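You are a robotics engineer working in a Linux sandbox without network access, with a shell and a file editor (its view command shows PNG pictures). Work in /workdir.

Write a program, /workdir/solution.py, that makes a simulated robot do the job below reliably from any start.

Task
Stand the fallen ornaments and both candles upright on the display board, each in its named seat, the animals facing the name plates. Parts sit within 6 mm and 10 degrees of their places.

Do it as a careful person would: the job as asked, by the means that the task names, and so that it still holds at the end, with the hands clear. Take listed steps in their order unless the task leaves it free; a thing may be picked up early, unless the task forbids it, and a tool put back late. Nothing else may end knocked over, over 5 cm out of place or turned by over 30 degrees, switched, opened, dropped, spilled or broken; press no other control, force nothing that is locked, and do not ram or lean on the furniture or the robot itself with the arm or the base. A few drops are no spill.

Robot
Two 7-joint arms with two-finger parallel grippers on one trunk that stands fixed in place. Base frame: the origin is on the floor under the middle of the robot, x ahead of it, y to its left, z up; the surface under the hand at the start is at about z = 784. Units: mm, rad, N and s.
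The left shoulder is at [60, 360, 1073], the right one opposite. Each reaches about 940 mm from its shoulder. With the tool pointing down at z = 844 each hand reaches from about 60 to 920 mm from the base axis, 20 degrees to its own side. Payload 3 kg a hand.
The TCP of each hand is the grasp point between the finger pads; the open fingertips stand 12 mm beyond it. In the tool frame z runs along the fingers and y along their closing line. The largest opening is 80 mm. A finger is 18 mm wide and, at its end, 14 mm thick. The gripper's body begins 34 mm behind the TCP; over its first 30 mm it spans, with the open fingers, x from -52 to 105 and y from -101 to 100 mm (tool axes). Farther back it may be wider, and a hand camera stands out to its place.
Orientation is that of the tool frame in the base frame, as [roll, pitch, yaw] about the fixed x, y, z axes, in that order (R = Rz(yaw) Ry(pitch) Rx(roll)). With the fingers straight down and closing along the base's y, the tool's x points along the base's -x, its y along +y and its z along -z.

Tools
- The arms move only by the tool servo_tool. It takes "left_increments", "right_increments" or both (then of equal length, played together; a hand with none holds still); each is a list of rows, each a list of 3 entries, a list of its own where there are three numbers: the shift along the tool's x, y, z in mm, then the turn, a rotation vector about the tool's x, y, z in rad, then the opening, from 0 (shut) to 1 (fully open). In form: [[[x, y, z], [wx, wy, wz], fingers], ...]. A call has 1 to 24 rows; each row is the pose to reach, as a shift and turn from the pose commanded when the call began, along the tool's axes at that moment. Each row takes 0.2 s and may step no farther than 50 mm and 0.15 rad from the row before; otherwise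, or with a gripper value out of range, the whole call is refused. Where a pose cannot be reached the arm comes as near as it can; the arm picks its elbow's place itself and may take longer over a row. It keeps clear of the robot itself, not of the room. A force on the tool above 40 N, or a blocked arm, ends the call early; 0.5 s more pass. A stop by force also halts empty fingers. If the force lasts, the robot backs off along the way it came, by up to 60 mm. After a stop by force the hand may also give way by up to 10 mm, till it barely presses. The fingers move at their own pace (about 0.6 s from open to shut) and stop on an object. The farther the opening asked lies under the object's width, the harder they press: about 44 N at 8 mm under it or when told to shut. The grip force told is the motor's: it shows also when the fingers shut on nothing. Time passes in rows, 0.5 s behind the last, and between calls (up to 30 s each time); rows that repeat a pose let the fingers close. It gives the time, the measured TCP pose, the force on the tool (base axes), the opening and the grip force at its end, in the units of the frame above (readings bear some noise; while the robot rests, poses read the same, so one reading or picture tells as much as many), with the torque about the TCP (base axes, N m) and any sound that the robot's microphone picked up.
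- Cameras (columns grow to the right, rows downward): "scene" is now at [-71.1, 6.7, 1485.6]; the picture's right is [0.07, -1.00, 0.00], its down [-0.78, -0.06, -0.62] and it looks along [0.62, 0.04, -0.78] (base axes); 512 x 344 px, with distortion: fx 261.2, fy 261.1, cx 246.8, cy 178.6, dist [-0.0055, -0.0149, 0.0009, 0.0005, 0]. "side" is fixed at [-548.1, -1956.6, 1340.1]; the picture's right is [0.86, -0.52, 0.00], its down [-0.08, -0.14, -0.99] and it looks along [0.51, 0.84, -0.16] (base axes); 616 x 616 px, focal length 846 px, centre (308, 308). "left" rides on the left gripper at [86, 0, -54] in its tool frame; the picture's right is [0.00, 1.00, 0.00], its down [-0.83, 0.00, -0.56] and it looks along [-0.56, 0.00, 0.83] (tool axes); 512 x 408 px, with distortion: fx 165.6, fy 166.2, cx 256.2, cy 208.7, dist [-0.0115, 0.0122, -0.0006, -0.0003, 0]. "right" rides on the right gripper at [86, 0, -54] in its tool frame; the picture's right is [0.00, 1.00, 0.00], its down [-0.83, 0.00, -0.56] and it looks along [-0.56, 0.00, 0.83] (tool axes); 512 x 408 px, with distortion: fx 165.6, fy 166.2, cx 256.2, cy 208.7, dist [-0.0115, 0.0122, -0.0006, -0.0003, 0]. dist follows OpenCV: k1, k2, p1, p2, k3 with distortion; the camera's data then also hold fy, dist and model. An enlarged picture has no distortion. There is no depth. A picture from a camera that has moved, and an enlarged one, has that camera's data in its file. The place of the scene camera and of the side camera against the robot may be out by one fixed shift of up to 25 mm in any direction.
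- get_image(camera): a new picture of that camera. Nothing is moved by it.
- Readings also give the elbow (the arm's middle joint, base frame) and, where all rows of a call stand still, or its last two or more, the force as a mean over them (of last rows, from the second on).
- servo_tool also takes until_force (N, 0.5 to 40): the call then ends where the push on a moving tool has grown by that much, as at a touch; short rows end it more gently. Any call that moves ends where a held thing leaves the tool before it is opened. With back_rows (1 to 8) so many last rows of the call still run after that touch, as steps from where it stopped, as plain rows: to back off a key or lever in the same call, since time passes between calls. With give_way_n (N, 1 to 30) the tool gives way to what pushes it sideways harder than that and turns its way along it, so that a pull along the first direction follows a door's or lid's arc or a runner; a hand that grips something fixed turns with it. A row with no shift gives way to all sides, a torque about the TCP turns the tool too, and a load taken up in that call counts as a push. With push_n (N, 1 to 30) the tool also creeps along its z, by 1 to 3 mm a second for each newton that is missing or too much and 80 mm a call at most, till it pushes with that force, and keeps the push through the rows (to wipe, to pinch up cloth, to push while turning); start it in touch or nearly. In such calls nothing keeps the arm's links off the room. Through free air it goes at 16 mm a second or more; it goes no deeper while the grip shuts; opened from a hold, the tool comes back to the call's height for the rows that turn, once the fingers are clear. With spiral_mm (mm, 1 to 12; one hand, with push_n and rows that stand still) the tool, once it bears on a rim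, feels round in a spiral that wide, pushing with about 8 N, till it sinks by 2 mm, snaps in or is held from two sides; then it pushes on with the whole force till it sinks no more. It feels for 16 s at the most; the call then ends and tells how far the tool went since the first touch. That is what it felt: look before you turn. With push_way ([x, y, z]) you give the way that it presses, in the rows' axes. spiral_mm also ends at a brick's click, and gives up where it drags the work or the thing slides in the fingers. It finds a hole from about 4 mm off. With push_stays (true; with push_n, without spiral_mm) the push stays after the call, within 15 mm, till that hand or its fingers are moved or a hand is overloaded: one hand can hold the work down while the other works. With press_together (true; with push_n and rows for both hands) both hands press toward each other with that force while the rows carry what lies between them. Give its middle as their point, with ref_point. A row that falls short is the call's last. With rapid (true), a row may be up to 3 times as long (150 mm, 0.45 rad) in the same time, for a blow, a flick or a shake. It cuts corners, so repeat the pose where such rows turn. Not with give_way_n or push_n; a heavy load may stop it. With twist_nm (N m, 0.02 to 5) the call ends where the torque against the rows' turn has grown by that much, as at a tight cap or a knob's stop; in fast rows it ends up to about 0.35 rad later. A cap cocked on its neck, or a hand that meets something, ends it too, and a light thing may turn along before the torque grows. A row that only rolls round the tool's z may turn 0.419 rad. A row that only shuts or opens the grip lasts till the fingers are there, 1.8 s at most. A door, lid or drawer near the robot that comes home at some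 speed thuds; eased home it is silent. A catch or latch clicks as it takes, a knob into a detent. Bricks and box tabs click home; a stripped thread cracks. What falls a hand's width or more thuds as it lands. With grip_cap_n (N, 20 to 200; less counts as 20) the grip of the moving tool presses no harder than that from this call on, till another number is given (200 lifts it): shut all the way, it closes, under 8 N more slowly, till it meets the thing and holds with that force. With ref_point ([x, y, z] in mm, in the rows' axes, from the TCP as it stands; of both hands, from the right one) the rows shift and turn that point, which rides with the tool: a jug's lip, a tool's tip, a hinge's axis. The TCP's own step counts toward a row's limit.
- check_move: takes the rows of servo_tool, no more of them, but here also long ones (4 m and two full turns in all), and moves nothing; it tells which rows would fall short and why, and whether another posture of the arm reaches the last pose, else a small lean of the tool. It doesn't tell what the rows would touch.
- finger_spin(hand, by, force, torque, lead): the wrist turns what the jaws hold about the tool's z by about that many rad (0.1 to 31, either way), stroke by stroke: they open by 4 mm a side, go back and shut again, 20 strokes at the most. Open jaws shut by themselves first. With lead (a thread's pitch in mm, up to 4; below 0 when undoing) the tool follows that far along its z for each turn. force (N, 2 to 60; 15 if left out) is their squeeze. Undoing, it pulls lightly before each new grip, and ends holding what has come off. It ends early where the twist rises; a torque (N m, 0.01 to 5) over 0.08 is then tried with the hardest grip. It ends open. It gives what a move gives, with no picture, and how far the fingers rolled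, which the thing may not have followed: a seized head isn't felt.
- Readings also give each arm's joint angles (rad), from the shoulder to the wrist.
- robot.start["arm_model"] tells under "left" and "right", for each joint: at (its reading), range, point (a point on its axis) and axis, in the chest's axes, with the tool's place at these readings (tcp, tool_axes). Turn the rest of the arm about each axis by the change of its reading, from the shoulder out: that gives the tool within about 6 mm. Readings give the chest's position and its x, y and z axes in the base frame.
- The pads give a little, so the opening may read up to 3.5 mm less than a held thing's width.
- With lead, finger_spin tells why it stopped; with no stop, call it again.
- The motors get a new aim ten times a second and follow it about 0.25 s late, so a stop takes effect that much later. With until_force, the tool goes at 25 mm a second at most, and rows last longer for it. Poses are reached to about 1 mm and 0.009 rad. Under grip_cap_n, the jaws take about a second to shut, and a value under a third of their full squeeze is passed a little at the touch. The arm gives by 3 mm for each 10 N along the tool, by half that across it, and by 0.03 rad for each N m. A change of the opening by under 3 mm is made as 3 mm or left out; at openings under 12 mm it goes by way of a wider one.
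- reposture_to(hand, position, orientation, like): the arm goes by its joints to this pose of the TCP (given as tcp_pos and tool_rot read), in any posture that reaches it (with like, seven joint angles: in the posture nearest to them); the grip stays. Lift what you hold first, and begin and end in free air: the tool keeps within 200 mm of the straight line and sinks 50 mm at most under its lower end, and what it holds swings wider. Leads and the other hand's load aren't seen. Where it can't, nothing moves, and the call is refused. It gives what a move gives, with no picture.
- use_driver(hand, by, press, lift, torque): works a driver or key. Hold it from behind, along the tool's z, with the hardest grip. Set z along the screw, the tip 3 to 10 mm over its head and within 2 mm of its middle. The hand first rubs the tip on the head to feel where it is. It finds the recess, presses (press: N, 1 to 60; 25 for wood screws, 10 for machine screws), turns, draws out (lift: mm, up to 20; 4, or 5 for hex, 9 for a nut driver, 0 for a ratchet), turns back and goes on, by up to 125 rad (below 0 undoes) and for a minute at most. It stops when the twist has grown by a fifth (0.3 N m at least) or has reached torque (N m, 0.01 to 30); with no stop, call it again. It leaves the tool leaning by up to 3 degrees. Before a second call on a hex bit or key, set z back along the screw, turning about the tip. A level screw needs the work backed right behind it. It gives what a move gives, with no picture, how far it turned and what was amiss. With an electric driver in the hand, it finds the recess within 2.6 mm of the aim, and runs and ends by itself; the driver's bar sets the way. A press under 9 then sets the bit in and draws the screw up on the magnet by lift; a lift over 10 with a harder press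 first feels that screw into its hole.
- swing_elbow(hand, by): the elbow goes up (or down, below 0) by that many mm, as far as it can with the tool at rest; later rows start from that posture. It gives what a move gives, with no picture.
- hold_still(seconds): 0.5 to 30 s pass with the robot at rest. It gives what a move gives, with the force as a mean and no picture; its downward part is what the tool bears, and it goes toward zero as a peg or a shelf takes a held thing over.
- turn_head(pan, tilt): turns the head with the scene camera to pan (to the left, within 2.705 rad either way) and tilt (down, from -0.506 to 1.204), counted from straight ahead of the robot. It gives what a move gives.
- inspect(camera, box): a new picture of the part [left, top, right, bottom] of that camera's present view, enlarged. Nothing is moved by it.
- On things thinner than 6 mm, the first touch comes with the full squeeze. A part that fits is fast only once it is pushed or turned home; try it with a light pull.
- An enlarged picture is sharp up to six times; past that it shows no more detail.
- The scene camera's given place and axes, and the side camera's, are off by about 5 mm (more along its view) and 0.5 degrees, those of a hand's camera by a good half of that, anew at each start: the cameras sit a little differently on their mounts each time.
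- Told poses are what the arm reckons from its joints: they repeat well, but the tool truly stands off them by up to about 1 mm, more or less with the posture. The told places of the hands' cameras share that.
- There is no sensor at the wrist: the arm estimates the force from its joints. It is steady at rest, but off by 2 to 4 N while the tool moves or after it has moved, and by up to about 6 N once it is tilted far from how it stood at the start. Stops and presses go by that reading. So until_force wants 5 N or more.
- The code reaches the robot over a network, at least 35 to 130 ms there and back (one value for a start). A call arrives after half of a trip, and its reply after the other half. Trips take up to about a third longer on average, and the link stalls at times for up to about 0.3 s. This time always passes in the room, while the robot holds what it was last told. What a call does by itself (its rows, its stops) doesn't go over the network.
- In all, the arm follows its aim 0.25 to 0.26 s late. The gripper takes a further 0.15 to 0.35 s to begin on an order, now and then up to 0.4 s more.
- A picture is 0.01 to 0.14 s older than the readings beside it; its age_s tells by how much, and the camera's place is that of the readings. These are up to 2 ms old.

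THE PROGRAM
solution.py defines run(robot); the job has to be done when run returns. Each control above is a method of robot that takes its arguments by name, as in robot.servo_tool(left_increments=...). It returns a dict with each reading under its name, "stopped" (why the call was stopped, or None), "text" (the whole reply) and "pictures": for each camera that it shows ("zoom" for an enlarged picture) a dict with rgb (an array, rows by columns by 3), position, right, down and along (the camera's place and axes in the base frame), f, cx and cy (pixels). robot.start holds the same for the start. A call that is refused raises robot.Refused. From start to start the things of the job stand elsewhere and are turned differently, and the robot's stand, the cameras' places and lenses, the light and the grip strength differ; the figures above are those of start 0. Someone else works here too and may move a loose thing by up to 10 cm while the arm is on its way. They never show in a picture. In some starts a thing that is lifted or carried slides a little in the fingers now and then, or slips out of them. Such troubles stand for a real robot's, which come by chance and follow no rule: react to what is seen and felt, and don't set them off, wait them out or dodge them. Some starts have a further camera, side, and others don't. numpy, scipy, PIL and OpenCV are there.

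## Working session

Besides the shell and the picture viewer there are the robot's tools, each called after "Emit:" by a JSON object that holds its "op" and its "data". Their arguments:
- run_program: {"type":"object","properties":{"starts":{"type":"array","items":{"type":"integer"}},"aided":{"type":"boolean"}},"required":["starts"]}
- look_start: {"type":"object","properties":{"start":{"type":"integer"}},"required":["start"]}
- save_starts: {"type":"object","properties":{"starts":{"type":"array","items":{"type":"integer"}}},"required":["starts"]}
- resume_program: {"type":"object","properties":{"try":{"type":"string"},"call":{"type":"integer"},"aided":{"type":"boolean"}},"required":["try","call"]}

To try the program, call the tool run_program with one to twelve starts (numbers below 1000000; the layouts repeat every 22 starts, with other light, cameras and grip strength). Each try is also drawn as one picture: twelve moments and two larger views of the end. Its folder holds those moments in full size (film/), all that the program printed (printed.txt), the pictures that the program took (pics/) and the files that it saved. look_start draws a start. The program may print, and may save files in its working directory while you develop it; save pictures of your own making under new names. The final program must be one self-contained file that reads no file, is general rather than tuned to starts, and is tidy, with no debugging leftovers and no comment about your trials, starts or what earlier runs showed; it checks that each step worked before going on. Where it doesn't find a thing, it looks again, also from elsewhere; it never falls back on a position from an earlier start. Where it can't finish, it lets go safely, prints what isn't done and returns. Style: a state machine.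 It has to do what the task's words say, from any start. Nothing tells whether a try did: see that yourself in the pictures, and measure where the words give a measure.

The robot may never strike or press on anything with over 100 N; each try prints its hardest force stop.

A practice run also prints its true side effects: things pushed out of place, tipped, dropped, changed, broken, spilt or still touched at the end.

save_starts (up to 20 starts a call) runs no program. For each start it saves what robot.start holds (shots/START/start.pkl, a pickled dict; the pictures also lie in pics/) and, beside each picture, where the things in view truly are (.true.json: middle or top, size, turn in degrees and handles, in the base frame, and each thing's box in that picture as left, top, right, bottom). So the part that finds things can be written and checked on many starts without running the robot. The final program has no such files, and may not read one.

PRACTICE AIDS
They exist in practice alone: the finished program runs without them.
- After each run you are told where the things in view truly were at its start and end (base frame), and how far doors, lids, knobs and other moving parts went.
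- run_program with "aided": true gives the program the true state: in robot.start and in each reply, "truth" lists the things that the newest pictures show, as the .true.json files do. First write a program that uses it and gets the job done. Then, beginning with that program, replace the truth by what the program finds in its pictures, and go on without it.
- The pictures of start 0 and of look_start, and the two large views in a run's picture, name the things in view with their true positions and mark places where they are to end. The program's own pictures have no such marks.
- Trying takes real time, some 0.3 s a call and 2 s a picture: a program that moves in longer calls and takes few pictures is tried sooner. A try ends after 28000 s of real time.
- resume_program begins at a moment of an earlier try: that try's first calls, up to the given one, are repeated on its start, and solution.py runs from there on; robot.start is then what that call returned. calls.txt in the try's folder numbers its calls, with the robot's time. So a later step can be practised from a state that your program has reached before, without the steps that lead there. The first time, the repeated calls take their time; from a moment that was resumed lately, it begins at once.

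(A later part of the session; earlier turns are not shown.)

View /workdir/runs/041_start302/film.png

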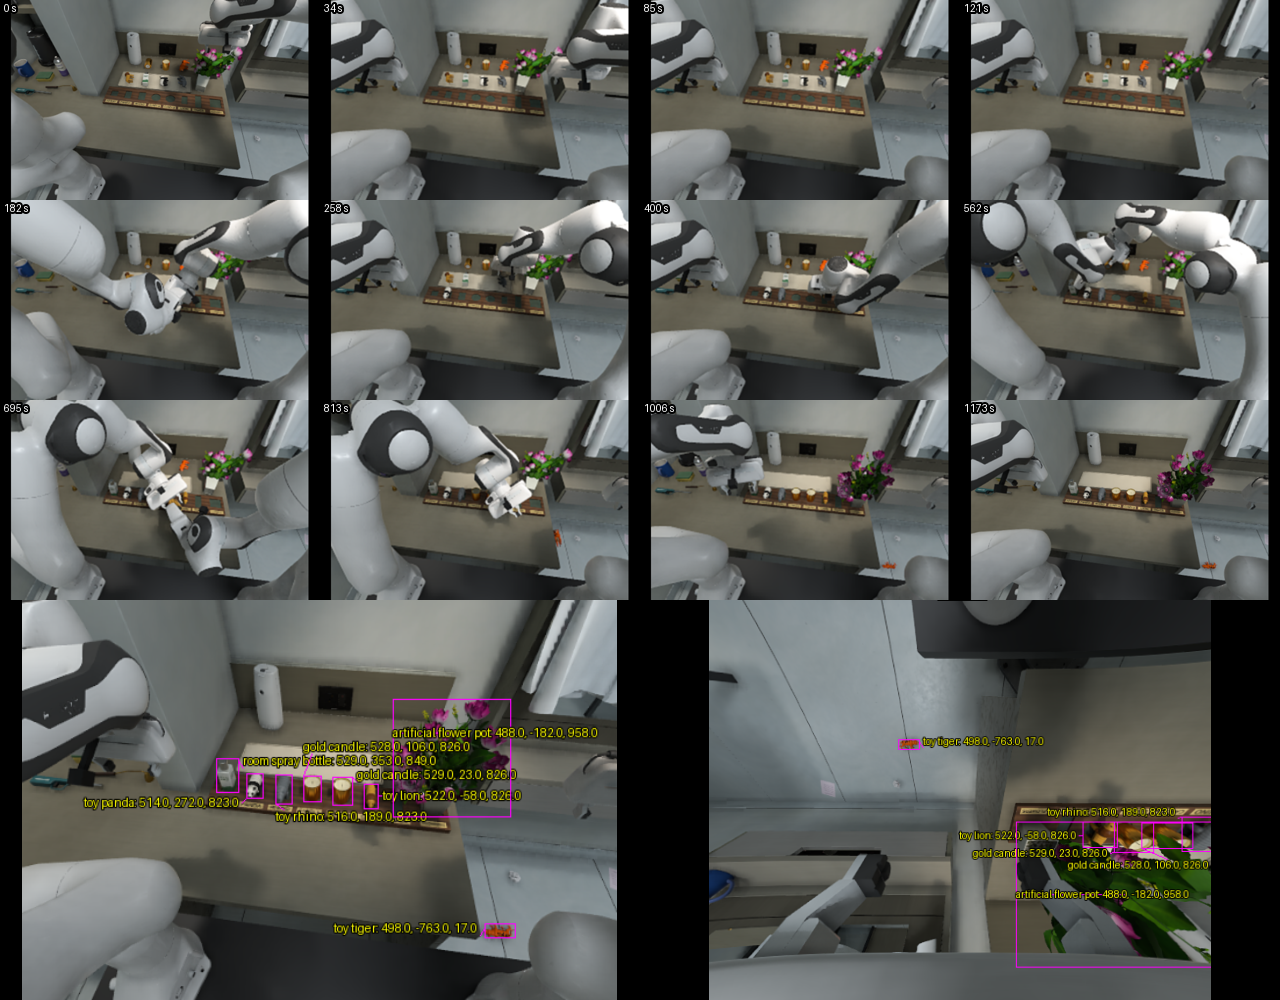

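View /workdir/runs/041_start303/film.png

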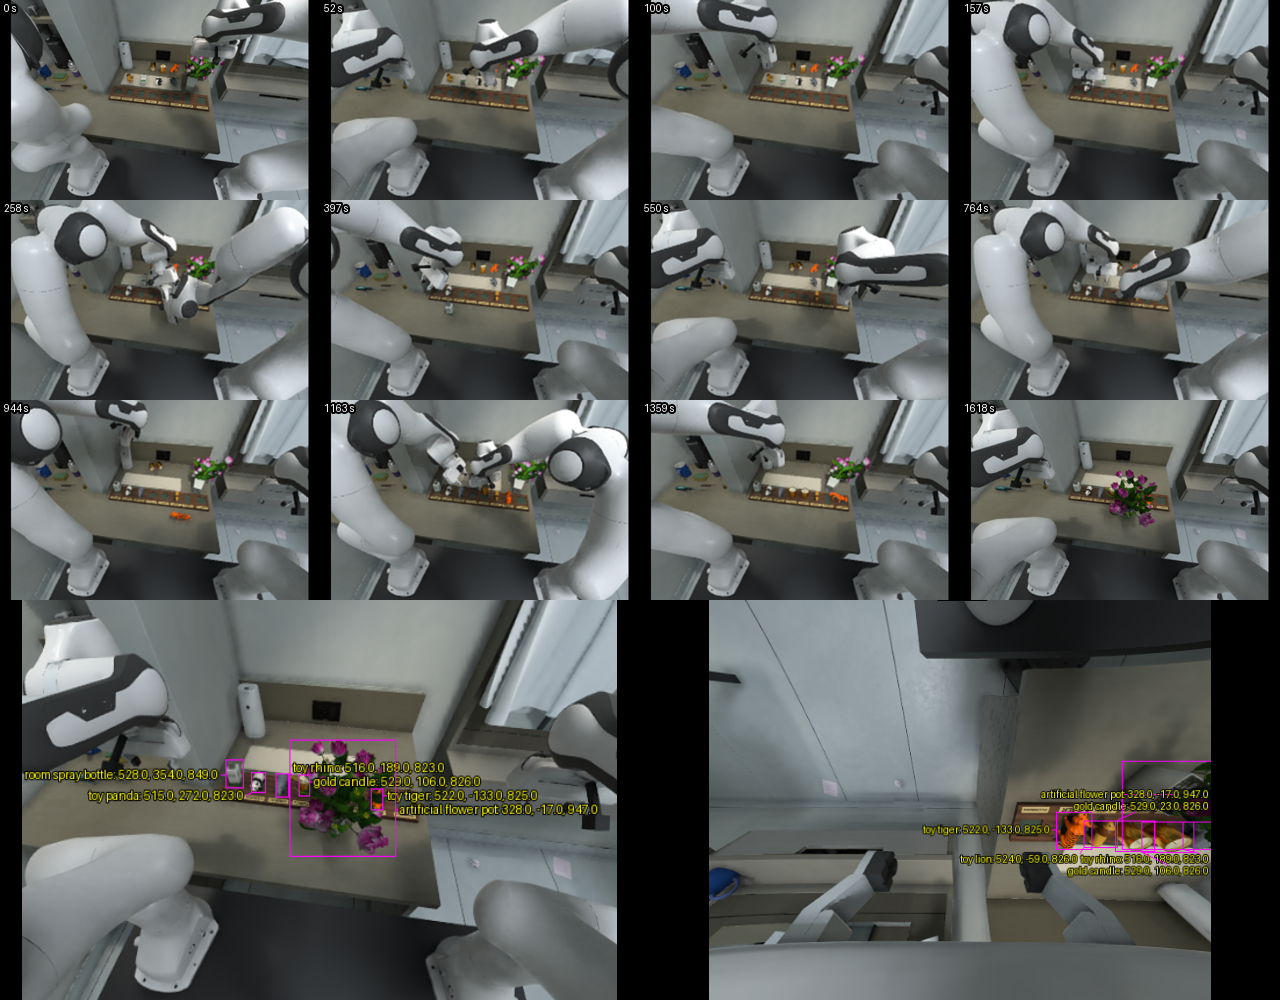

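```bash
cd /workdir && cat src/80_skills.py src/90_job.py
```

```text
# ------------------------------------------------------------------ handling

RIM_HEIGHT = 4.7
RIM_SEARCH = ((0, 0), (0, 0), (2.5, 0), (-2.5, 0), (0, 2), (0, -2), (0, 0))


def grip(hand, thing, grasp, frame):
    """Shuts the fingers on the thing at this pose, and checks by their opening that they hold it as meant."""
    width = hand.shut()
    least = 0.55 * min(thing.shape.least_width, grasp.width) if grasp.rough else grasp.width - 9
    if not least < width < min(grasp.width + 6, grasp.opening - 3):
        raise Trouble(f"the {hand.name} hand met {width:.0f} mm in place of the {thing.name}'s {grasp.width:.0f} mm")
    off = apply(inverse(frame @ grasp.tool), hand.tool[:3, 3]) * (1, 0, 1)
    hand.load, hand.grasp = thing, Grasp(grasp.tool @ pose(None, off), grasp.width)


def close_in(hand, thing, goal):
    if hand.line(backed(goal, 45), 10, PULL_N) or hand.feel(goal) > 4:
        raise Trouble(f"the {hand.name} hand met something on its way to the {thing.name}")


def pick_up(thing, reach, views):
    """Grips the thing. Returns False, without touching it, if a last look calls for another plan."""
    hand, grasp, shape = reach.hand, reach.grasp, thing.shape
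    cell = hand.cell
    hand.other.park()
    hand.open(grasp.opening)
    reach.enter()
    views.insert(0, zoom_on(cell.cameras[hand.name], shape, thing.pose))
    locate(cell, thing, views)
    place = nearest(shape.variants(thing.pose), reach.place)
    goal = place @ grasp.tool
    if departs(goal, reach.goal, 8, 8) or clearance(pick_obstacles(cell, thing), approaches(goal[None]), grasp.opening)[0] < 0:
        return False
    thing.failed_grips.append(goal)
    close_in(hand, thing, goal)
    grip(hand, thing, grasp, place)
    thing.failed_grips.pop()
    thing.made_way = thing.seat is not None
    thing.pose, thing.seat, thing.picked_at = None, None, place
    thing.picks[reach.purpose] += 1
    return True


def measure_load(hand, helper):
    """Sees how the held thing sits in the fingers, with the hand's own camera and one that looks from the side."""
    shape = hand.load.shape
    views = [zoom_on(camera, shape, hand.load_pose) for camera in (helper, hand.cell.cameras[hand.name])]
    squared = shape.folds > 1 and not shape.leafy and hand.width < hand.grasp.width + 1.5
    frame = fit_held(shape, hand.load_pose, backed(hand.tool, -PAD_MIDDLE), views, hand.cell.screens(), squared)
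    hand.grasp = Grasp(inverse(frame) @ hand.tool, hand.grasp.width)
    return views


def has_sagged(hand):
    """Looks whether a pot has turned in the fingers under its own weight, which swings its flowers far."""
    before = hand.grasp
    if hand.load.shape.leafy:
        measure_load(hand, hand.cell.cameras["scene"])
    return departs(hand.grasp.tool, before.tool, 12, 8)


def hand_over(gives):
    """Passes the held thing to the other hand. Returns False if it has moved in the fingers too far for this plan."""
    giver, taker, grasp = gives.hand, gives.takes.hand, gives.takes.grasp
    thing, planned = giver.load, giver.grasp
    giver.travel(gives.joints[-1], gives.goal)
    if has_sagged(giver):
        return False
    taker.open(grasp.opening)
    gives.takes.enter()
    measure_load(giver, giver.cell.cameras[taker.name])
    goal = giver.load_pose @ grasp.tool
    if departs(giver.grasp.tool, planned.tool, 12, 15) or passing_gap(giver.grasp, grasp, inverse(giver.tool) @ goal) < 1:
        return False
    close_in(taker, thing, goal)
    grip(taker, thing, grasp, giver.load_pose)
    let_go(giver)
    taker.check({"stopped": None})
    return True


def let_go(hand):
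    """Opens the fingers and draws the hand back along them."""
    opening = hand.grasp.opening
    hand.load = hand.grasp = None
    hand.open(opening)
    hand.line(backed(hand.tool, APPROACH), 6, PULL_N)


def post_watch(holder, goal):
    """Brings the other hand's camera to watch a setting down; if there is no room, the head's has to do."""
    reach = plan_watch(holder, goal)
    if reach:
        reach.hand.open(OPENING)
        reach.enter()
    return holder.cell.cameras[reach.hand.name if reach else "scene"]


def lower(hand, goal):
    """Feels down to the goal and a little beyond. Returns how far above it the held thing came to bear."""
    hand.settle(shifted(goal, Z * (POCKET_DEPTH + 4)))
    hand.feel(shifted(goal, -Z * 7), 2)
    return hand.tool[2, 3] - goal[2, 3]


def set_down(reach):
    """Sets the held thing on the reach's place and returns the views of it there.

    Returns None, still holding it, if it or the board has moved too far for this plan.
    """
    hand, thing, place, seat = reach.hand, reach.hand.load, reach.place, reach.seat
    cell = hand.cell
    hand.other.park()
    reach.enter()
    watcher = post_watch(hand, reach.goal)
    if not board_stays(cell, overview(cell)):
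        return None
    for attempt, aside in enumerate(RIM_SEARCH):
        for height in (HOVER, 16, 13)[bool(attempt):]:
            if hand.line(shifted(place @ hand.grasp.tool, Z * height), 6, PULL_N):
                raise Trouble(f"the {thing.name} met something on its way down")
            believed = hand.load_pose
            measure_load(hand, watcher)
            goal = place @ hand.grasp.tool
            if departs(goal, reach.goal, 15, 15) or clearance(cell.obstacles(hand), descents(goal[None]), hand.grasp.opening)[0] < 0:
                return None
            if height < HOVER and not departs(believed, hand.load_pose, 1.2, 2):
                break
        height = lower(hand, shifted(goal, (*aside, 0)))
        measure_load(hand, watcher)
        if not seat or (height < RIM_HEIGHT and (sits_in(cell, seat, hand.load_pose) or attempt == len(RIM_SEARCH) - 1)):
            thing.pose = hand.load_pose
            let_go(hand)
            return [zoom_on(camera, thing.shape, thing.pose) for camera in (watcher, cell.cameras[hand.name])]
        hand.line(shifted(hand.tool, Z * 8), 4, PULL_N)
    raise Trouble(f"the {thing.name} does not go into its seat")


def shift_aside(hand):
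    """Lifts the gripped thing a little and lays it down farther from the others."""
    thing, start = hand.load, hand.tool
    reach = plan_shifting(hand, thing, hand.grasp, thing.picked_at)
    if reach:
        shift = (reach.place - thing.picked_at)[:3, 3]
        hand.line(shifted(start, Z * 12 + shift * (0.5, 0, 0)), 4, PULL_N)
        hand.line(shifted(start, Z * 12 + shift), 5, PULL_N)
        hand.feel(shifted(hand.tool, Z * (start[2, 3] - hand.tool[2, 3])), 2)
    thing.pose = shifted(thing.picked_at, (hand.tool - start)[:3, 3] * (1, 1, 0))
    let_go(hand)


def sits_in(cell, seat, frame):
    """Whether a thing at this pose stands in the seat: in place, facing the right way, with no foot on the rim."""
    off = inverse(nearest(seat.poses(cell.board), frame)) @ frame
    feet = apply(off, border(np.zeros(3), seat.half - 4, seat.round)[0])
    return not departs(off, np.eye(4), 5, 180 if seat.round else 8) and is_upright(off) and feet[:, 2].max() < RIM_HEIGHT


def check_seat(cell, thing, views):
    """Measures whether the thing stands in a free seat of its name, and notes that seat."""
    shape, screens, thing.seat = thing.shape, cell.screens(thing), None
    for seat in cell.free_seats(thing) if is_upright(thing.pose) else ():
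        off = (seat.poses(cell.board)[0] - thing.pose)[:3, 3]
        if np.linalg.norm(off) < 12:
            free = fit(shape, thing.pose, views, SEATED_PLAY, screens)
            flush = fit(shape, shifted(levelled(thing.pose), Z * off[2]), views, FLUSH_PLAY, screens)
            on_rim = mean_agreement(shape, free, views, screens) > mean_agreement(shape, flush, views, screens) + 0.05
            thing.pose = free if on_rim else flush
            thing.seat = seat if sits_in(cell, seat, thing.pose) else None
    return thing.seat is not None


# --------------------------------------------------------- the state machine

MOST_TROUBLES, MOST_PICKS, MOST_REPLANS = 60, 18, 4
LAY_AFTER, ABANDON_AFTER = 4, 8       # troubles with one load
WAYS_TO_SEAT, LAY, CLEAR, SHIFT = ("seat", "stand", "pass"), ("lay",), ("clear",), ("shift",)


class Job:
    """Each state is a method that does one step, checks it and returns the next state."""

    def __init__(self, robot):
        self.cell = Cell(robot)
        self.aligned = False
        self.thing = self.purposes = self.views = self.reach = None
        self.replans = self.troubles = self.load_troubles = 0

    @property
    def holder(self):
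        return next((hand for hand in self.cell.hands.values() if hand.load), None)

    def run(self):
        state = self.align
        while state:
            try:
                state = state()
            except Trouble as trouble:
                print(f"{state.__name__}: {trouble}")
                self.troubles += 1
                self.load_troubles += 1
                if self.thing:
                    self.thing.setbacks += 1
                state = self.recover if self.troubles < MOST_TROUBLES else self.finish

    def align(self):
        align_cameras(self.cell)
        self.aligned = True
        return self.survey

    def survey(self):
        self.thing = None
        survey(self.cell)
        return self.choose

    def hindering(self, things, due):
        """Those of the things that leave too little room for the work on the due ones, the worst first."""
        def room(thing):
            if thing.shape.leafy:
                return ball_gaps(thing.balls[None], self.cell.room_wanted(due))[0] / AMPLE_POT_ROOM
            return ball_gaps(thing.balls[None], self.cell.room_wanted(due, 110, 70))[0] / FINGER_ROOM

        return sorted((thing for thing in things if thing not in due and room(thing) < 1), key=room)

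    def agenda(self):
        """What to try next, the best first: things, each with the purposes to pick it up for.

        A round says how often a thing may have been moved for a purpose that does not end in its seat.
        A thing that has left its seat to make way goes back when the others are done.
        """
        able = [thing for thing in sorted(self.cell.placed(), key=lambda thing: thing.setbacks // 4)
                if thing.setbacks < MOST_SETBACKS and thing.picks.total() < MOST_PICKS]
        small, pots = ([thing for thing in able if thing.shape.leafy == leafy and not thing.seat] for leafy in (False, True))
        due = [thing for thing in small if not thing.made_way] or small
        crowding_pots = [pot for pot in pots if any(ball_gaps(thing.balls[None], pot.balls)[0] < POT_ROOM for thing in due)]
        rounds = ((crowding_pots, SHIFT, 1), (due, WAYS_TO_SEAT, 2), (self.hindering(pots, due), SHIFT, 3),
                  (due, LAY, 1), (due, SHIFT, 1), (due, CLEAR, 1), (self.hindering(able, due), CLEAR, 2),
                  (due, WAYS_TO_SEAT, 5), (due, LAY, 5), (due, SHIFT, 3), (due, CLEAR, 3),
                  (small, WAYS_TO_SEAT, 5), (pots, WAYS_TO_SEAT, 5), (pots, SHIFT, 3), (pots, LAY, 5), (pots, CLEAR, 4))
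        tries = [(thing, tuple(one for one in purposes if one in ("seat", "pass") or thing.picks[one] < most))
                 for things, purposes, most in rounds for thing in things]
        return [(thing, purposes) for thing, purposes in dict.fromkeys(tries) if purposes]

    def choose(self):
        looks = {}
        for self.thing, self.purposes in self.agenda():
            self.views = looks[self.thing] = looks.get(self.thing) or examine(self.cell, self.thing)
            if not self.thing.seat and check_seat(self.cell, self.thing, self.views):
                return self.survey
            self.reach, self.replans = plan_pick(self.cell, self.thing, self.purposes), 0
            if self.reach:
                return self.pick
        lost = [thing for thing in self.cell.things if thing.pose is None and thing.setbacks < MOST_SETBACKS]
        return self.survey if lost else self.finish

    def count_replan(self):
        self.replans += 1
        if self.replans > MOST_REPLANS:
            self.replans = 0
            raise Trouble(f"no plan for the {self.thing.name} holds")

    def pick(self):
        if not pick_up(self.thing, self.reach, self.views):
            self.count_replan()
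            self.reach = plan_pick(self.cell, self.thing, self.purposes)
            return self.pick if self.reach else self.choose
        self.purposes, self.load_troubles = (self.reach.purpose,), 0
        return self.shift if self.reach.purpose == "shift" else self.lift

    def shift(self):
        shift_aside(self.holder)
        return self.recover

    def lift(self):
        self.holder.withdraw()
        has_sagged(self.holder)
        return self.route

    def route(self):
        """Plans where the held thing goes next, as it now sits in the fingers."""
        hand, thing = self.holder, self.thing
        suited = [purpose for purpose in ("seat", *self.purposes, *WAYS_TO_SEAT)
                  if purpose != "shift" and np.isfinite(purpose_cost(thing.shape, hand.grasp, purpose))]
        only_lay = self.purposes == CLEAR or self.load_troubles >= LAY_AFTER
        for purpose in LAY if only_lay else dict.fromkeys((*suited, "seat", "lay")):
            self.reach = plan_onward(hand, thing, hand.grasp, purpose, thing.picked_at)
            if self.reach:
                return self.pass_on if purpose == "pass" else self.place
        return self.abandon

    def pass_on(self):
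        if hand_over(self.reach):
            self.purposes = ("stand",)
        else:
            self.count_replan()
        self.holder.other.park()
        return self.route

    def place(self):
        self.views = set_down(self.reach)
        if self.views:
            return self.verify
        self.count_replan()
        self.holder.other.park()
        return self.lift

    def verify(self):
        cell, thing = self.cell, self.thing
        locate(cell, thing, self.views)
        if self.reach.seat:
            if not check_seat(cell, thing, self.views):
                raise Trouble(f"the {thing.name} does not stand in its seat")
            print(f"the {thing.name} stands in its seat")
        return self.survey

    def abandon(self):
        """Lowers the held thing straight down until it bears on something, and lets go."""
        hand = self.holder
        hand.feel(shifted(hand.tool, Z * (TABLE_HEIGHT - 5 - self.thing.shape.lowest(hand.load_pose))))
        self.thing.pose = hand.load_pose
        let_go(hand)
        raise Trouble(f"there was no way on for the {self.thing.name}")

    def recover(self):
        """Frees the hands, and goes on with what one of them holds or else with a new look round."""
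        for hand in self.cell.hands.values():
            if hand.lost_load:
                hand.load = hand.grasp = None
            if not hand.load and hand.fingers == 0:
                hand.open(max(hand.width + 12, 30))
        for hand in sorted(self.cell.hands.values(), key=lambda hand: hand.load is not None) if self.cell.board is not None else ():
            hand.withdraw()
        if not self.holder:
            return self.survey if self.aligned else self.align
        self.holder.other.park()
        return self.lift if self.load_troubles < ABANDON_AFTER else self.abandon

    def finish(self):
        """Lets go, takes the hands clear and tells what is not done."""
        steps = [self.abandon] * bool(self.holder)
        steps += [self.cell.park_hands, *(hand.park for hand in self.cell.hands.values())] * self.aligned
        for step in steps:
            try:
                step()
            except Trouble as trouble:
                print(f"finish: {trouble}")
        undone = [thing.name for thing in self.cell.things if not thing.seat]
        print("Not done: " + ", ".join(undone) if undone else "All things stand in their seats.")


def run(robot):
    Job(robot).run()
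```

```bash
cd /workdir && cat src/40_hand.py src/62_reach.py src/60_cell.py
```

```text
# -------------------------------------------------------------------- motion

HOMES = ((310, 420, 1080), (240, 600, 1130))
TRAVEL_MARGIN = 22.0
FREE_GAP = 18.0
LONGEST_HOP = 0.9
TOUCH_N, PULL_N, FIRM_N, GRIP_N = 7.0, 15.0, 14.0, 40.0


class Hand:
    """One arm with its gripper: readings, planned travel and guarded straight moves."""

    def __init__(self, cell, name):
        start = cell.robot.start
        self.cell, self.name = cell, name
        self.arm = Arm(start["arm_model"][name], pose(np.array(start["chest axes"]).T, start["chest position"]))
        self.fingers = min(1.0, start[name + "_width"] / OPENING)
        self.load = self.grasp = None
        self.travelled, self.shunned, self.barred = 0.0, np.zeros((0, 7)), []
        self.random = np.random.default_rng(0)
        joints, costs = self.arm.postures(np.array([hanging((x, math.copysign(y, self.arm.shoulder[1]), z)) for x, y, z in HOMES]))
        self.homes = joints[np.arange(len(HOMES)), costs.argmin(1)]

    def reading(self, key):
        return self.cell.readings[f"{self.name}_{key}"]

    @property
    def tool(self):
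        return pose(Rotation.from_euler("xyz", self.reading("tool_rot")).as_matrix(), self.reading("tcp_pos"))

    @property
    def joints(self):
        return np.array(self.reading("joint angles"))

    @property
    def width(self):
        return self.reading("width")

    @property
    def other(self):
        return self.cell.hands[HANDS[1 - HANDS.index(self.name)]]

    @property
    def load_pose(self):
        return self.tool @ inverse(self.grasp.tool)

    @property
    def lost_load(self):
        return self.load is not None and self.width < 0.5 * min(self.load.shape.least_width, self.grasp.width)

    def load_balls(self):
        return self.grasp.carried(self.load.shape) if self.load else None

    def solid(self, joints=None, opening=None, gripper=True):
        """Boxes and balls of this arm, as an obstacle to the other one."""
        tools, links = self.arm.outline((self.joints if joints is None else joints)[None])
        balls = [links[0], self.arm.column, move_balls(tools[0], WRIST_BALLS)]
        if not gripper:
            return [], balls
        if self.load:
            balls.append(move_balls(tools[0], self.load_balls()))
        return Gripper.at(self.width if opening is None else opening).boxes.moved(tools[0]), balls

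    def gap(self, joints, obstacles, opening, load=None):
        """Clearance of the whole arm and of a load (balls in the tool frame) at each posture."""
        tools, links = self.arm.outline(joints)
        gap = np.minimum(obstacles.hand_gap(tools, opening), obstacles.ball_gap(links))
        gap = np.minimum(gap, ball_gaps(move_balls(tools, Gripper.at(opening).points[::3]), self.arm.column))
        if load is not None:
            gap = np.minimum(gap, np.minimum(obstacles.ball_gap(move_balls(tools, load)), self.arm.load_gap(tools, links, load)))
        return gap

    def way_free(self, a, b, obstacles, margin):
        joints = np.linspace(a, b, int(np.abs(b - a).max() / 0.045) + 2)
        if self.barred and cdist(joints, self.barred, "chebyshev").min() < 0.06:
            return False
        load = self.load_balls()
        return all((self.gap(part, obstacles, self.width, load) >= margin(part)).all()
                   for part in (joints[2::5], joints) if len(part))

    def detours(self, start, goal, count, spread):
        """Postures that put the tool above or beside its straight way."""
        mix = np.clip(self.random.uniform(-0.2, 1.2, (count, 1)), 0, 1)
        joints = start + (goal - start) * mix + self.random.normal(0, spread, (count, 7))
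        tools = self.arm.outline(np.vstack([start, goal, joints]))[0]
        offsets = self.random.uniform((-200, -120, 0), (80, 120, 300), (count, 3)) * self.random.random((count, 1)) ** 0.7
        tools[2:, :3, 3] = tools[0, :3, 3] + (tools[1, :3, 3] - tools[0, :3, 3]) * mix + offsets
        joints, found = self.arm.refine(tools[2:], joints, 12, False)
        return joints[found]

    def find_way(self, goal, obstacles):
        """Postures to pass on a clear way to the goal: a lazily checked road map. Only its ends may be tight."""
        def margin(joints):
            widening = tight + 80 * np.abs(joints[:, None] - ends).max(2)
            return np.minimum(widening.min(1), np.clip(tight.min(), room, TRAVEL_MARGIN))

        start, load, room = self.joints, self.load_balls(), TRAVEL_MARGIN
        ends = np.array([start, goal])
        tight = self.gap(ends, obstacles, self.width, load)
        if tight[1] < -5:
            raise Trouble(f"the {self.name} hand's goal is not clear")
        tight -= 0.25 * np.abs(tight) + 1
        if self.way_free(start, goal, obstacles, margin):
            return [goal]
        for count, spread, room in ((50, 0.05, TRAVEL_MARGIN), (120, 0.25, 12), (240, 0.6, 3)):
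            nodes = np.vstack([ends, self.detours(start, goal, count, spread)])
            gaps = self.gap(nodes, obstacles, self.width, load)
            usable = (gaps > margin(nodes) + 3) | (np.arange(len(nodes)) < 2)
            nodes, toll = nodes[usable], np.maximum(0, 50 - gaps[usable]) / 100
            height = self.arm.outline(nodes)[0][:, 2, 3]
            toll += (height - height.min()) / (250 if self.load else 1000)
            length = cdist(*[nodes * (1.5, 1.5, 1, 1.2, 0.7, 0.7, 0.4)] * 2) + 0.2 + (toll[:, None] + toll[None]) / 2
            checked = set()
            for _ in range(3 * count):
                total, before = dijkstra(length, indices=0, return_predecessors=True)
                if not np.isfinite(total[1]):
                    break
                way = [1]
                while way[0] != 0:
                    way.insert(0, before[way[0]])
                for a, b in zip(way, way[1:]):
                    if (a, b) not in checked and not self.way_free(nodes[a], nodes[b], obstacles, margin):
                        length[a, b] = length[b, a] = 0
                        break
                    checked.add((a, b))
                else:
                    return list(nodes[way[1:]])
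        raise Trouble(f"no clear way for the {self.name} hand")

    def hop(self, a, b, tool=None):
        """Goes from posture to posture, in pieces so short that the tool stays near the straight line of each.

        Returns False if the arm has taken another posture on the way.
        """
        tools = self.arm.outline(np.linspace(a, b, 11))[0]
        places, target = tools[:, :3, 3], tools[-1] if tool is None else tool
        astray = np.linalg.norm(places - np.linspace(places[0], places[-1], 11), axis=1).max()
        if astray < 100 and places[:, 2].min() > places[[0, -1], 2].min() - 30 and np.abs(b - a)[:6].max() < LONGEST_HOP:
            try:
                self.check(self.cell.call("reposture_to", hand=self.name, position=target[:3, 3].tolist(),
                                          orientation=euler(target[:3, :3]), like=b.tolist()))
                if departs(self.tool, target, 8, 5):
                    raise Trouble(f"the {self.name} hand did not arrive")
                return np.abs(self.joints - b).max() < 0.3
            except Refusal:
                if np.abs(b - a).max() < 0.3:
                    self.line(target)
                    return np.abs(self.joints - b).max() < 0.3
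        return self.hop(a, (a + b) / 2) and self.hop((a + b) / 2, b, tool)

    def travel(self, goal, tool=None):
        """Goes through free air to a posture. If that fails, the goal is shunned and the way on is barred."""
        self.withdraw()
        self.travelled, self.cell.cameras[self.name].anchor = self.cell.readings["time_s"], None
        target, way = self.arm.outline(goal[None])[0][0] if tool is None else tool, []
        try:
            for _ in range(4):
                way = [self.joints] + self.find_way(goal, self.cell.obstacles(self))
                while len(way) > 1 and self.hop(way[0], way[1], tool if len(way) == 2 else None):
                    way.pop(0)
                if len(way) == 1 or not departs(self.tool, target, 8, 5):
                    self.barred.clear()
                    return
            raise Trouble(f"the {self.name} arm does not keep to its way")
        except Trouble:
            self.shunned = np.vstack([self.shunned, goal])
            if not way:
                self.barred.clear()
            elif np.abs(way[1] - self.joints).max() > 0.2:
                self.barred.append(self.joints + 0.12 * (way[1] - self.joints) / np.abs(way[1] - self.joints).max())
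            raise

    def park(self):
        """Takes the hand to the first of its homes that the things on the table leave room for."""
        self.home = self.homes[np.minimum(self.gap(self.homes, self.cell.obstacles(), self.width), 5).argmax()]
        if np.abs(self.joints - self.home).max() > 0.15:
            self.travel(self.home)

    def check(self, reply):
        if self.load and "left the tool" in (reply["stopped"] or ""):
            self.shut()
        if self.lost_load:
            raise Trouble(f"the {self.load.name} slipped out of the {self.name} hand")
        if reply["stopped"]:
            raise Trouble(reply["stopped"])

    def line(self, target, step=25.0, touch=None):
        """Moves straight to the target. With touch (N) it ends at a touch, and then returns True."""
        options = {"until_force": touch} if touch else {}
        for _ in range(4):
            change = inverse(self.tool) @ target
            shift, spin = change[:3, 3], rotvec(change[:3, :3])
            count = max(1, math.ceil(max(np.linalg.norm(shift) / step, np.linalg.norm(spin) / 0.1)))
            rows = [[(shift * k / count).tolist(), (spin * k / count).tolist(), self.fingers]
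                    for k in range(1, min(count, 24) + 1)]
            reply = self.cell.call("servo_tool", **{self.name + "_increments": rows}, **options)
            if touch and "as much as was asked" in (reply["stopped"] or ""):
                self.check({"stopped": None})
                return True
            self.check(reply)
            if not departs(self.tool, target, 3, 2):
                break
        if departs(self.tool, target, 6, 3):
            raise Trouble(f"the {self.name} hand fell short")
        return False

    def feel(self, target, step=4.0):
        """Moves toward the target until a touch that recurs at once. Returns how far it is from the target."""
        for attempt in range(5):
            before = self.tool
            if not self.line(target, step, TOUCH_N) or (attempt and difference(before, self.tool)[0] < 2):
                break
        return difference(self.tool, target)[0]

    def withdraw(self):
        """Leaves a tight place by the straight ways that have the most room. A load first rises above the board."""
        obstacles, load = self.cell.obstacles(self), self.load_balls()
        for _ in range(5):
            low = self.load and self.load.shape.lowest(self.load_pose) < self.cell.board[2, 3] + 4
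            if not low and self.gap(self.joints[None], obstacles, self.width, load)[0] > FREE_GAP:
                return
            tool, options = self.tool, []
            back, inward = -tool[:3, 2], unit((self.arm.shoulder - tool[:3, 3]) * (1, 0.3, 0))
            ways = [Z, Z + 0.4 * inward, Z + inward]
            if load is None or back[2] > 0.3:
                ways += [back, back + Z, 3 * back + Z, back + inward]
            for way, toll in zip(unit(ways), (0, 0.1, 0.2, 0.05, 0.1, 0.1, 0.2)):
                tools = np.array([shifted(tool, way * distance) for distance in (3, 8, 15, 22, 30, 40, 50)[:5 if low else 7]])
                path = self.arm.follow(self.joints, tools)
                if path is not None:
                    options.append((np.exp(-self.gap(path, obstacles, self.width, load) / 8).sum() + toll, tools[-1]))
            if not options:
                return
            self.line((options[0] if low else min(options, key=lambda one: one[0]))[1], 6, PULL_N)

    def settle(self, target):
        """Moves straight to the target and takes out the error that remains."""
        for _ in range(3):
            if departs(self.tool, target, 0.35, 0.25):
                self.line(target)

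    def open(self, opening):
        self.fingers = float(np.clip(opening / OPENING, 0, 1))
        for _ in range(3):
            if abs(self.width - self.fingers * OPENING) > 2:
                self.cell.call("servo_tool", **{self.name + "_increments": [[[0, 0, 0], [0, 0, 0], self.fingers]]})

    def shut(self):
        self.fingers = 0.0
        for _ in range(3):
            self.cell.call("servo_tool", grip_cap_n=GRIP_N, **{self.name + "_increments": [[[0, 0, 0], [0, 0, 0], 0.0]]})
            if self.reading("gripper_force") > FIRM_N:
                break
        return self.width


# ------------------------------------------------------------------ reaching

class Reach:
    """A hand's way to a goal: through free air to the entry, and straight on from there.

    The planners add what it is for: the thing's place at the goal, the grasp on it and its purpose,
    the seat, or the other hand's reach to take the thing over.
    """

    def __init__(self, hand, way, joints, cost, number):
        self.hand, self.entry, self.goal = hand, way[0], way[-1]
        self.joints, self.cost, self.number = joints, cost, number
        self.place = self.grasp = self.purpose = self.seat = self.takes = None

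    def enter(self):
        self.hand.travel(self.joints[0], self.entry)


def crowding(gaps, least, ample):
    """What it costs to pass this close to something; under the least gap it cannot be done."""
    return np.where(gaps < least, np.inf, 2 * (np.maximum(0, ample - gaps) / (ample - least)) ** 2)


def reaches(hand, ways, costs, obstacles, limit=192, load=NOTHING):
    """Yields those of the ways (n, k, 4, 4) that the arm can follow, roughly the cheapest first."""
    order, waiting = np.argsort(costs)[:min(limit, np.isfinite(costs).sum())], []
    while len(order):
        batch, order = order[:24], order[24:]
        joints, effort = hand.arm.postures(ways[batch, -1])
        tools, links = hand.arm.outline(joints.reshape(-1, 7))
        effort += crowding(np.minimum(obstacles.ball_gap(links), hand.arm.load_gap(tools, links, load)), 10, 45).reshape(effort.shape)
        effort += costs[batch, None] + 0.06 * np.abs(joints - hand.joints).sum(2)
        effort += 3 * (np.abs(joints[:, :, None] - hand.shunned).max(3) < 0.4).sum(2)
        for number, postures, efforts in zip(batch, joints, effort):
            waiting += [(efforts[k], number, postures[k]) for k in np.argsort(efforts)[:min(3, np.isfinite(efforts).sum())]]
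        waiting.sort(key=lambda one: one[0])
        while waiting and (not len(order) or waiting[0][0] < costs[order[0]] + 1):
            cost, number, posture = waiting.pop(0)
            path = hand.arm.follow(posture, ways[number])
            if path is None:
                continue
            tools, links = hand.arm.outline(path)
            own = ball_gaps(move_balls(tools, np.vstack([Gripper.at(OPENING).points, WRIST_BALLS])), hand.arm.column)
            if min(obstacles.ball_gap(links).min(), hand.arm.load_gap(tools, links, load).min()) > 8 and own.min() > 20:
                waiting = [one for one in waiting if one[1] != number]
                yield Reach(hand, ways[number], path, cost, number)


def viewpoints(hand, target, attitudes, distances):
    """Tool poses from which the hand's camera looks at the target; an attitude is (yaw, lean)."""
    mount = hand.cell.cameras[hand.name].mount
    tools = [hanging((0, 0, 0), yaw, lean) for yaw, lean in attitudes]
    return np.array([shifted(tool, target - apply(tool @ mount, Z * distance)) for distance in distances for tool in tools])


def plan_view(hand, points, distance, obstacles, screens, toll, leans):
    """A reach for a clear view of the points. The toll gives the costs of the ways (n, 3) from them to the eye."""
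    target = points.mean(0)
    tools = viewpoints(hand, target, itertools.product(range(0, 360, 20), leans), (distance, distance + 60, distance + 130))
    eyes = apply(tools, hand.cell.cameras[hand.name].mount[:3, 3])
    costs = crowding(obstacles.hand_gap(tools, hand.width), 20, 45) + np.linalg.norm(eyes - target, axis=1) / 120
    costs += toll(unit(eyes - target)) + [6 * screens.hide(eye, points).mean() for eye in eyes]
    return next(reaches(hand, tools[:, None], costs, obstacles), None)


def plan_look(hand, points, distance, earlier=(), subject=None):
    """A reach for a view from above, and from another side than the earlier eyes had."""
    def toll(ways):
        apart = np.arccos(np.clip(ways @ unit(np.reshape(earlier, (-1, 3)) - points.mean(0)).T, -1, 1)) / DEG
        return np.maximum(0, 0.7 - ways[:, 2]) * 4 + np.maximum(0, 50 - apart).sum(1) / 12

    cell = hand.cell
    leaves = [move_balls(subject.pose, subject.shape.foliage)] if subject else []
    screens = Obstacles([(np.eye(4), *ROBOT_STAND)], [hand.arm.column, *cell.screens(subject), *leaves])
    return plan_view(hand, points, distance, cell.obstacles(hand, parked=True), screens, toll, (0, 20, -20, 40))


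def plan_watch(holder, goal):
    """A reach for the other hand to watch from the side while the holder sets its load down and draws back."""
    cell, shape, tools = holder.cell, holder.load.shape, np.array([shifted(goal, Z * 16), goal, backed(goal, 35), backed(goal, 70)])
    path, room = holder.arm.follow(holder.joints, tools), cell.obstacles(holder.other)
    if path is None:
        return None
    solids = [holder.solid(joints, holder.grasp.opening) for joints in path]
    swaying = holder.arm.outline(path)[1].reshape(-1, 4) + (0, 0, 0, 18)
    obstacles = Obstacles(room.boxes.boxes + [box for boxes, _ in solids for box in boxes],
                          [room.balls, swaying] + [one for _, balls in solids for one in balls[1:]])
    frame = tools[0] @ inverse(holder.grasp.tool)
    screens = Obstacles(solids[0][0], holder.solid(path[0], gripper=False)[1] + cell.screens() + [move_balls(frame, shape.foliage)])
    return plan_view(holder.other, shape.landmarks(frame), 200, obstacles, screens,
                     lambda ways: 5 * (1 - np.abs(ways @ goal[:3, 1])), (0, 15, 30, 42))


# ------------------------------------------------------- what the robot knows

class Thing:
    """One thing of the job. Its pose is None while it is held or has not been found."""

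    def __init__(self, name):
        self.name, self.shape = name, SHAPES[name]
        self.pose = self.picked_at = self.seat = self.last_seen = None
        self.picks, self.setbacks, self.failed_grips, self.misses = collections.Counter(), 0, [], []
        self.made_way = False

    @property
    def balls(self):
        return move_balls(self.pose, self.shape.balls)

    @property
    def centre(self):
        return apply(self.pose, self.shape.centre)


class Cell:
    """The robot with its latest readings, and the places of everything round it."""

    def __init__(self, robot):
        self.robot, self.readings = robot, dict(robot.start)
        self.hands = {name: Hand(self, name) for name in HANDS}
        self.cameras = {name: Camera(self, name) for name in HANDS + ("scene",)}
        self.things = [Thing(name) for name in ORDER]
        self.freshener = None
        self.board = self.room = None

    def call(self, control, **arguments):
        try:
            reply = getattr(self.robot, control)(**arguments)
        except self.robot.Refused as refusal:
            raise Refusal(f"{control} was refused: {refusal}") from None
        self.readings.update(reply)
        return reply

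    def park_hands(self):
        """Takes both hands out of the way, first the one that came last."""
        for hand in sorted(self.hands.values(), key=lambda hand: -hand.travelled):
            hand.park()

    def on_board(self, points):
        return (np.abs(apply(inverse(self.board), points)[..., :2]) < BOARD_HALF).all(-1)

    def in_board(self, points):
        return self.on_board(points) & (points[:, 2] < self.board[2, 3] + 1)

    def sunk(self, shape, frame):
        """How deep a thing at this pose would be in the table or in the board's wood."""
        places, radii = apply(inverse(self.board) @ frame, shape.spheres[:, :3]), shape.spheres[:, 3]
        depths = np.minimum(radii - places[:, 2], (BOARD_HALF - np.abs(places[:, :2])).min(1))
        for seat in SEATS:
            beside = (np.abs(places - seat.centre)[:, :2] - seat.half).max(1) + radii
            depths = np.minimum(depths, np.maximum(beside, radii - places[:, 2] - POCKET_DEPTH))
        return max(depths.max(), TABLE_HEIGHT - shape.lowest(frame))

    def on_table(self, point):
        place = apply(inverse(self.room), point)[:2]
        return any((place > low).all() and (place < high).all() for low, high in TABLE_TOP)

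    def has_room(self, thing, frame):
        """Whether the thing can be at this pose, which it cannot within another one, the wall or the pillar."""
        walls, centre = Boxes([(self.room, *box) for box in FURNITURE[1:3]]), apply(frame, thing.shape.centre)
        return walls.distance(apply(frame, thing.shape.spheres[:, :3])).min() > -20 and all(
            np.linalg.norm(centre - other.centre) > 28 for other in self.placed(thing))

    def ground(self, point):
        """About the height of what a thing at this place lies on."""
        return self.board[2, 3] - (2 if self.on_board(point) else BOARD_THICKNESS - 2)

    def placed(self, without=None):
        return [thing for thing in self.things if thing.pose is not None and thing is not without]

    def free_seats(self, thing):
        taken = [other.seat for other in self.things if other is not thing]
        return [seat for seat in SEATS if seat.name == thing.name and seat not in taken]

    def room_wanted(self, things, height=30, radius=35):
        """Balls where these things lie, and one at this height over each of their free seats."""
        over_seats = np.array([(*(seat.centre + Z * height), radius) for thing in things for seat in self.free_seats(thing)])
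        return np.vstack([NOTHING, move_balls(self.board, over_seats.reshape(-1, 4)), *(thing.balls for thing in things)])

    def screens(self, without=None):
        """The balls of everything that stands on the table."""
        freshener = [] if self.freshener is None else [move_balls(self.freshener, FRESHENER)]
        return [thing.balls for thing in self.placed(without)] + freshener

    def obstacles(self, hand=None, without=None, parked=False, more=()):
        """The room and the placed things, and for a given hand the other arm, as it stands or parked."""
        boxes = [(self.room, *box) for box in FURNITURE] + [(self.board, *BOARD_BOX), (np.eye(4), *ROBOT_STAND), *more]
        balls = [one + (0, 0, 0, 2) for one in self.screens(without)]
        if self.freshener is None:
            boxes.append((self.room, *BEHIND_BOARD))
        if hand:
            other_boxes, other_balls = hand.other.solid(hand.other.home if parked else None)
            boxes, balls = boxes + other_boxes, balls + other_balls
        return Obstacles(boxes, balls)
```

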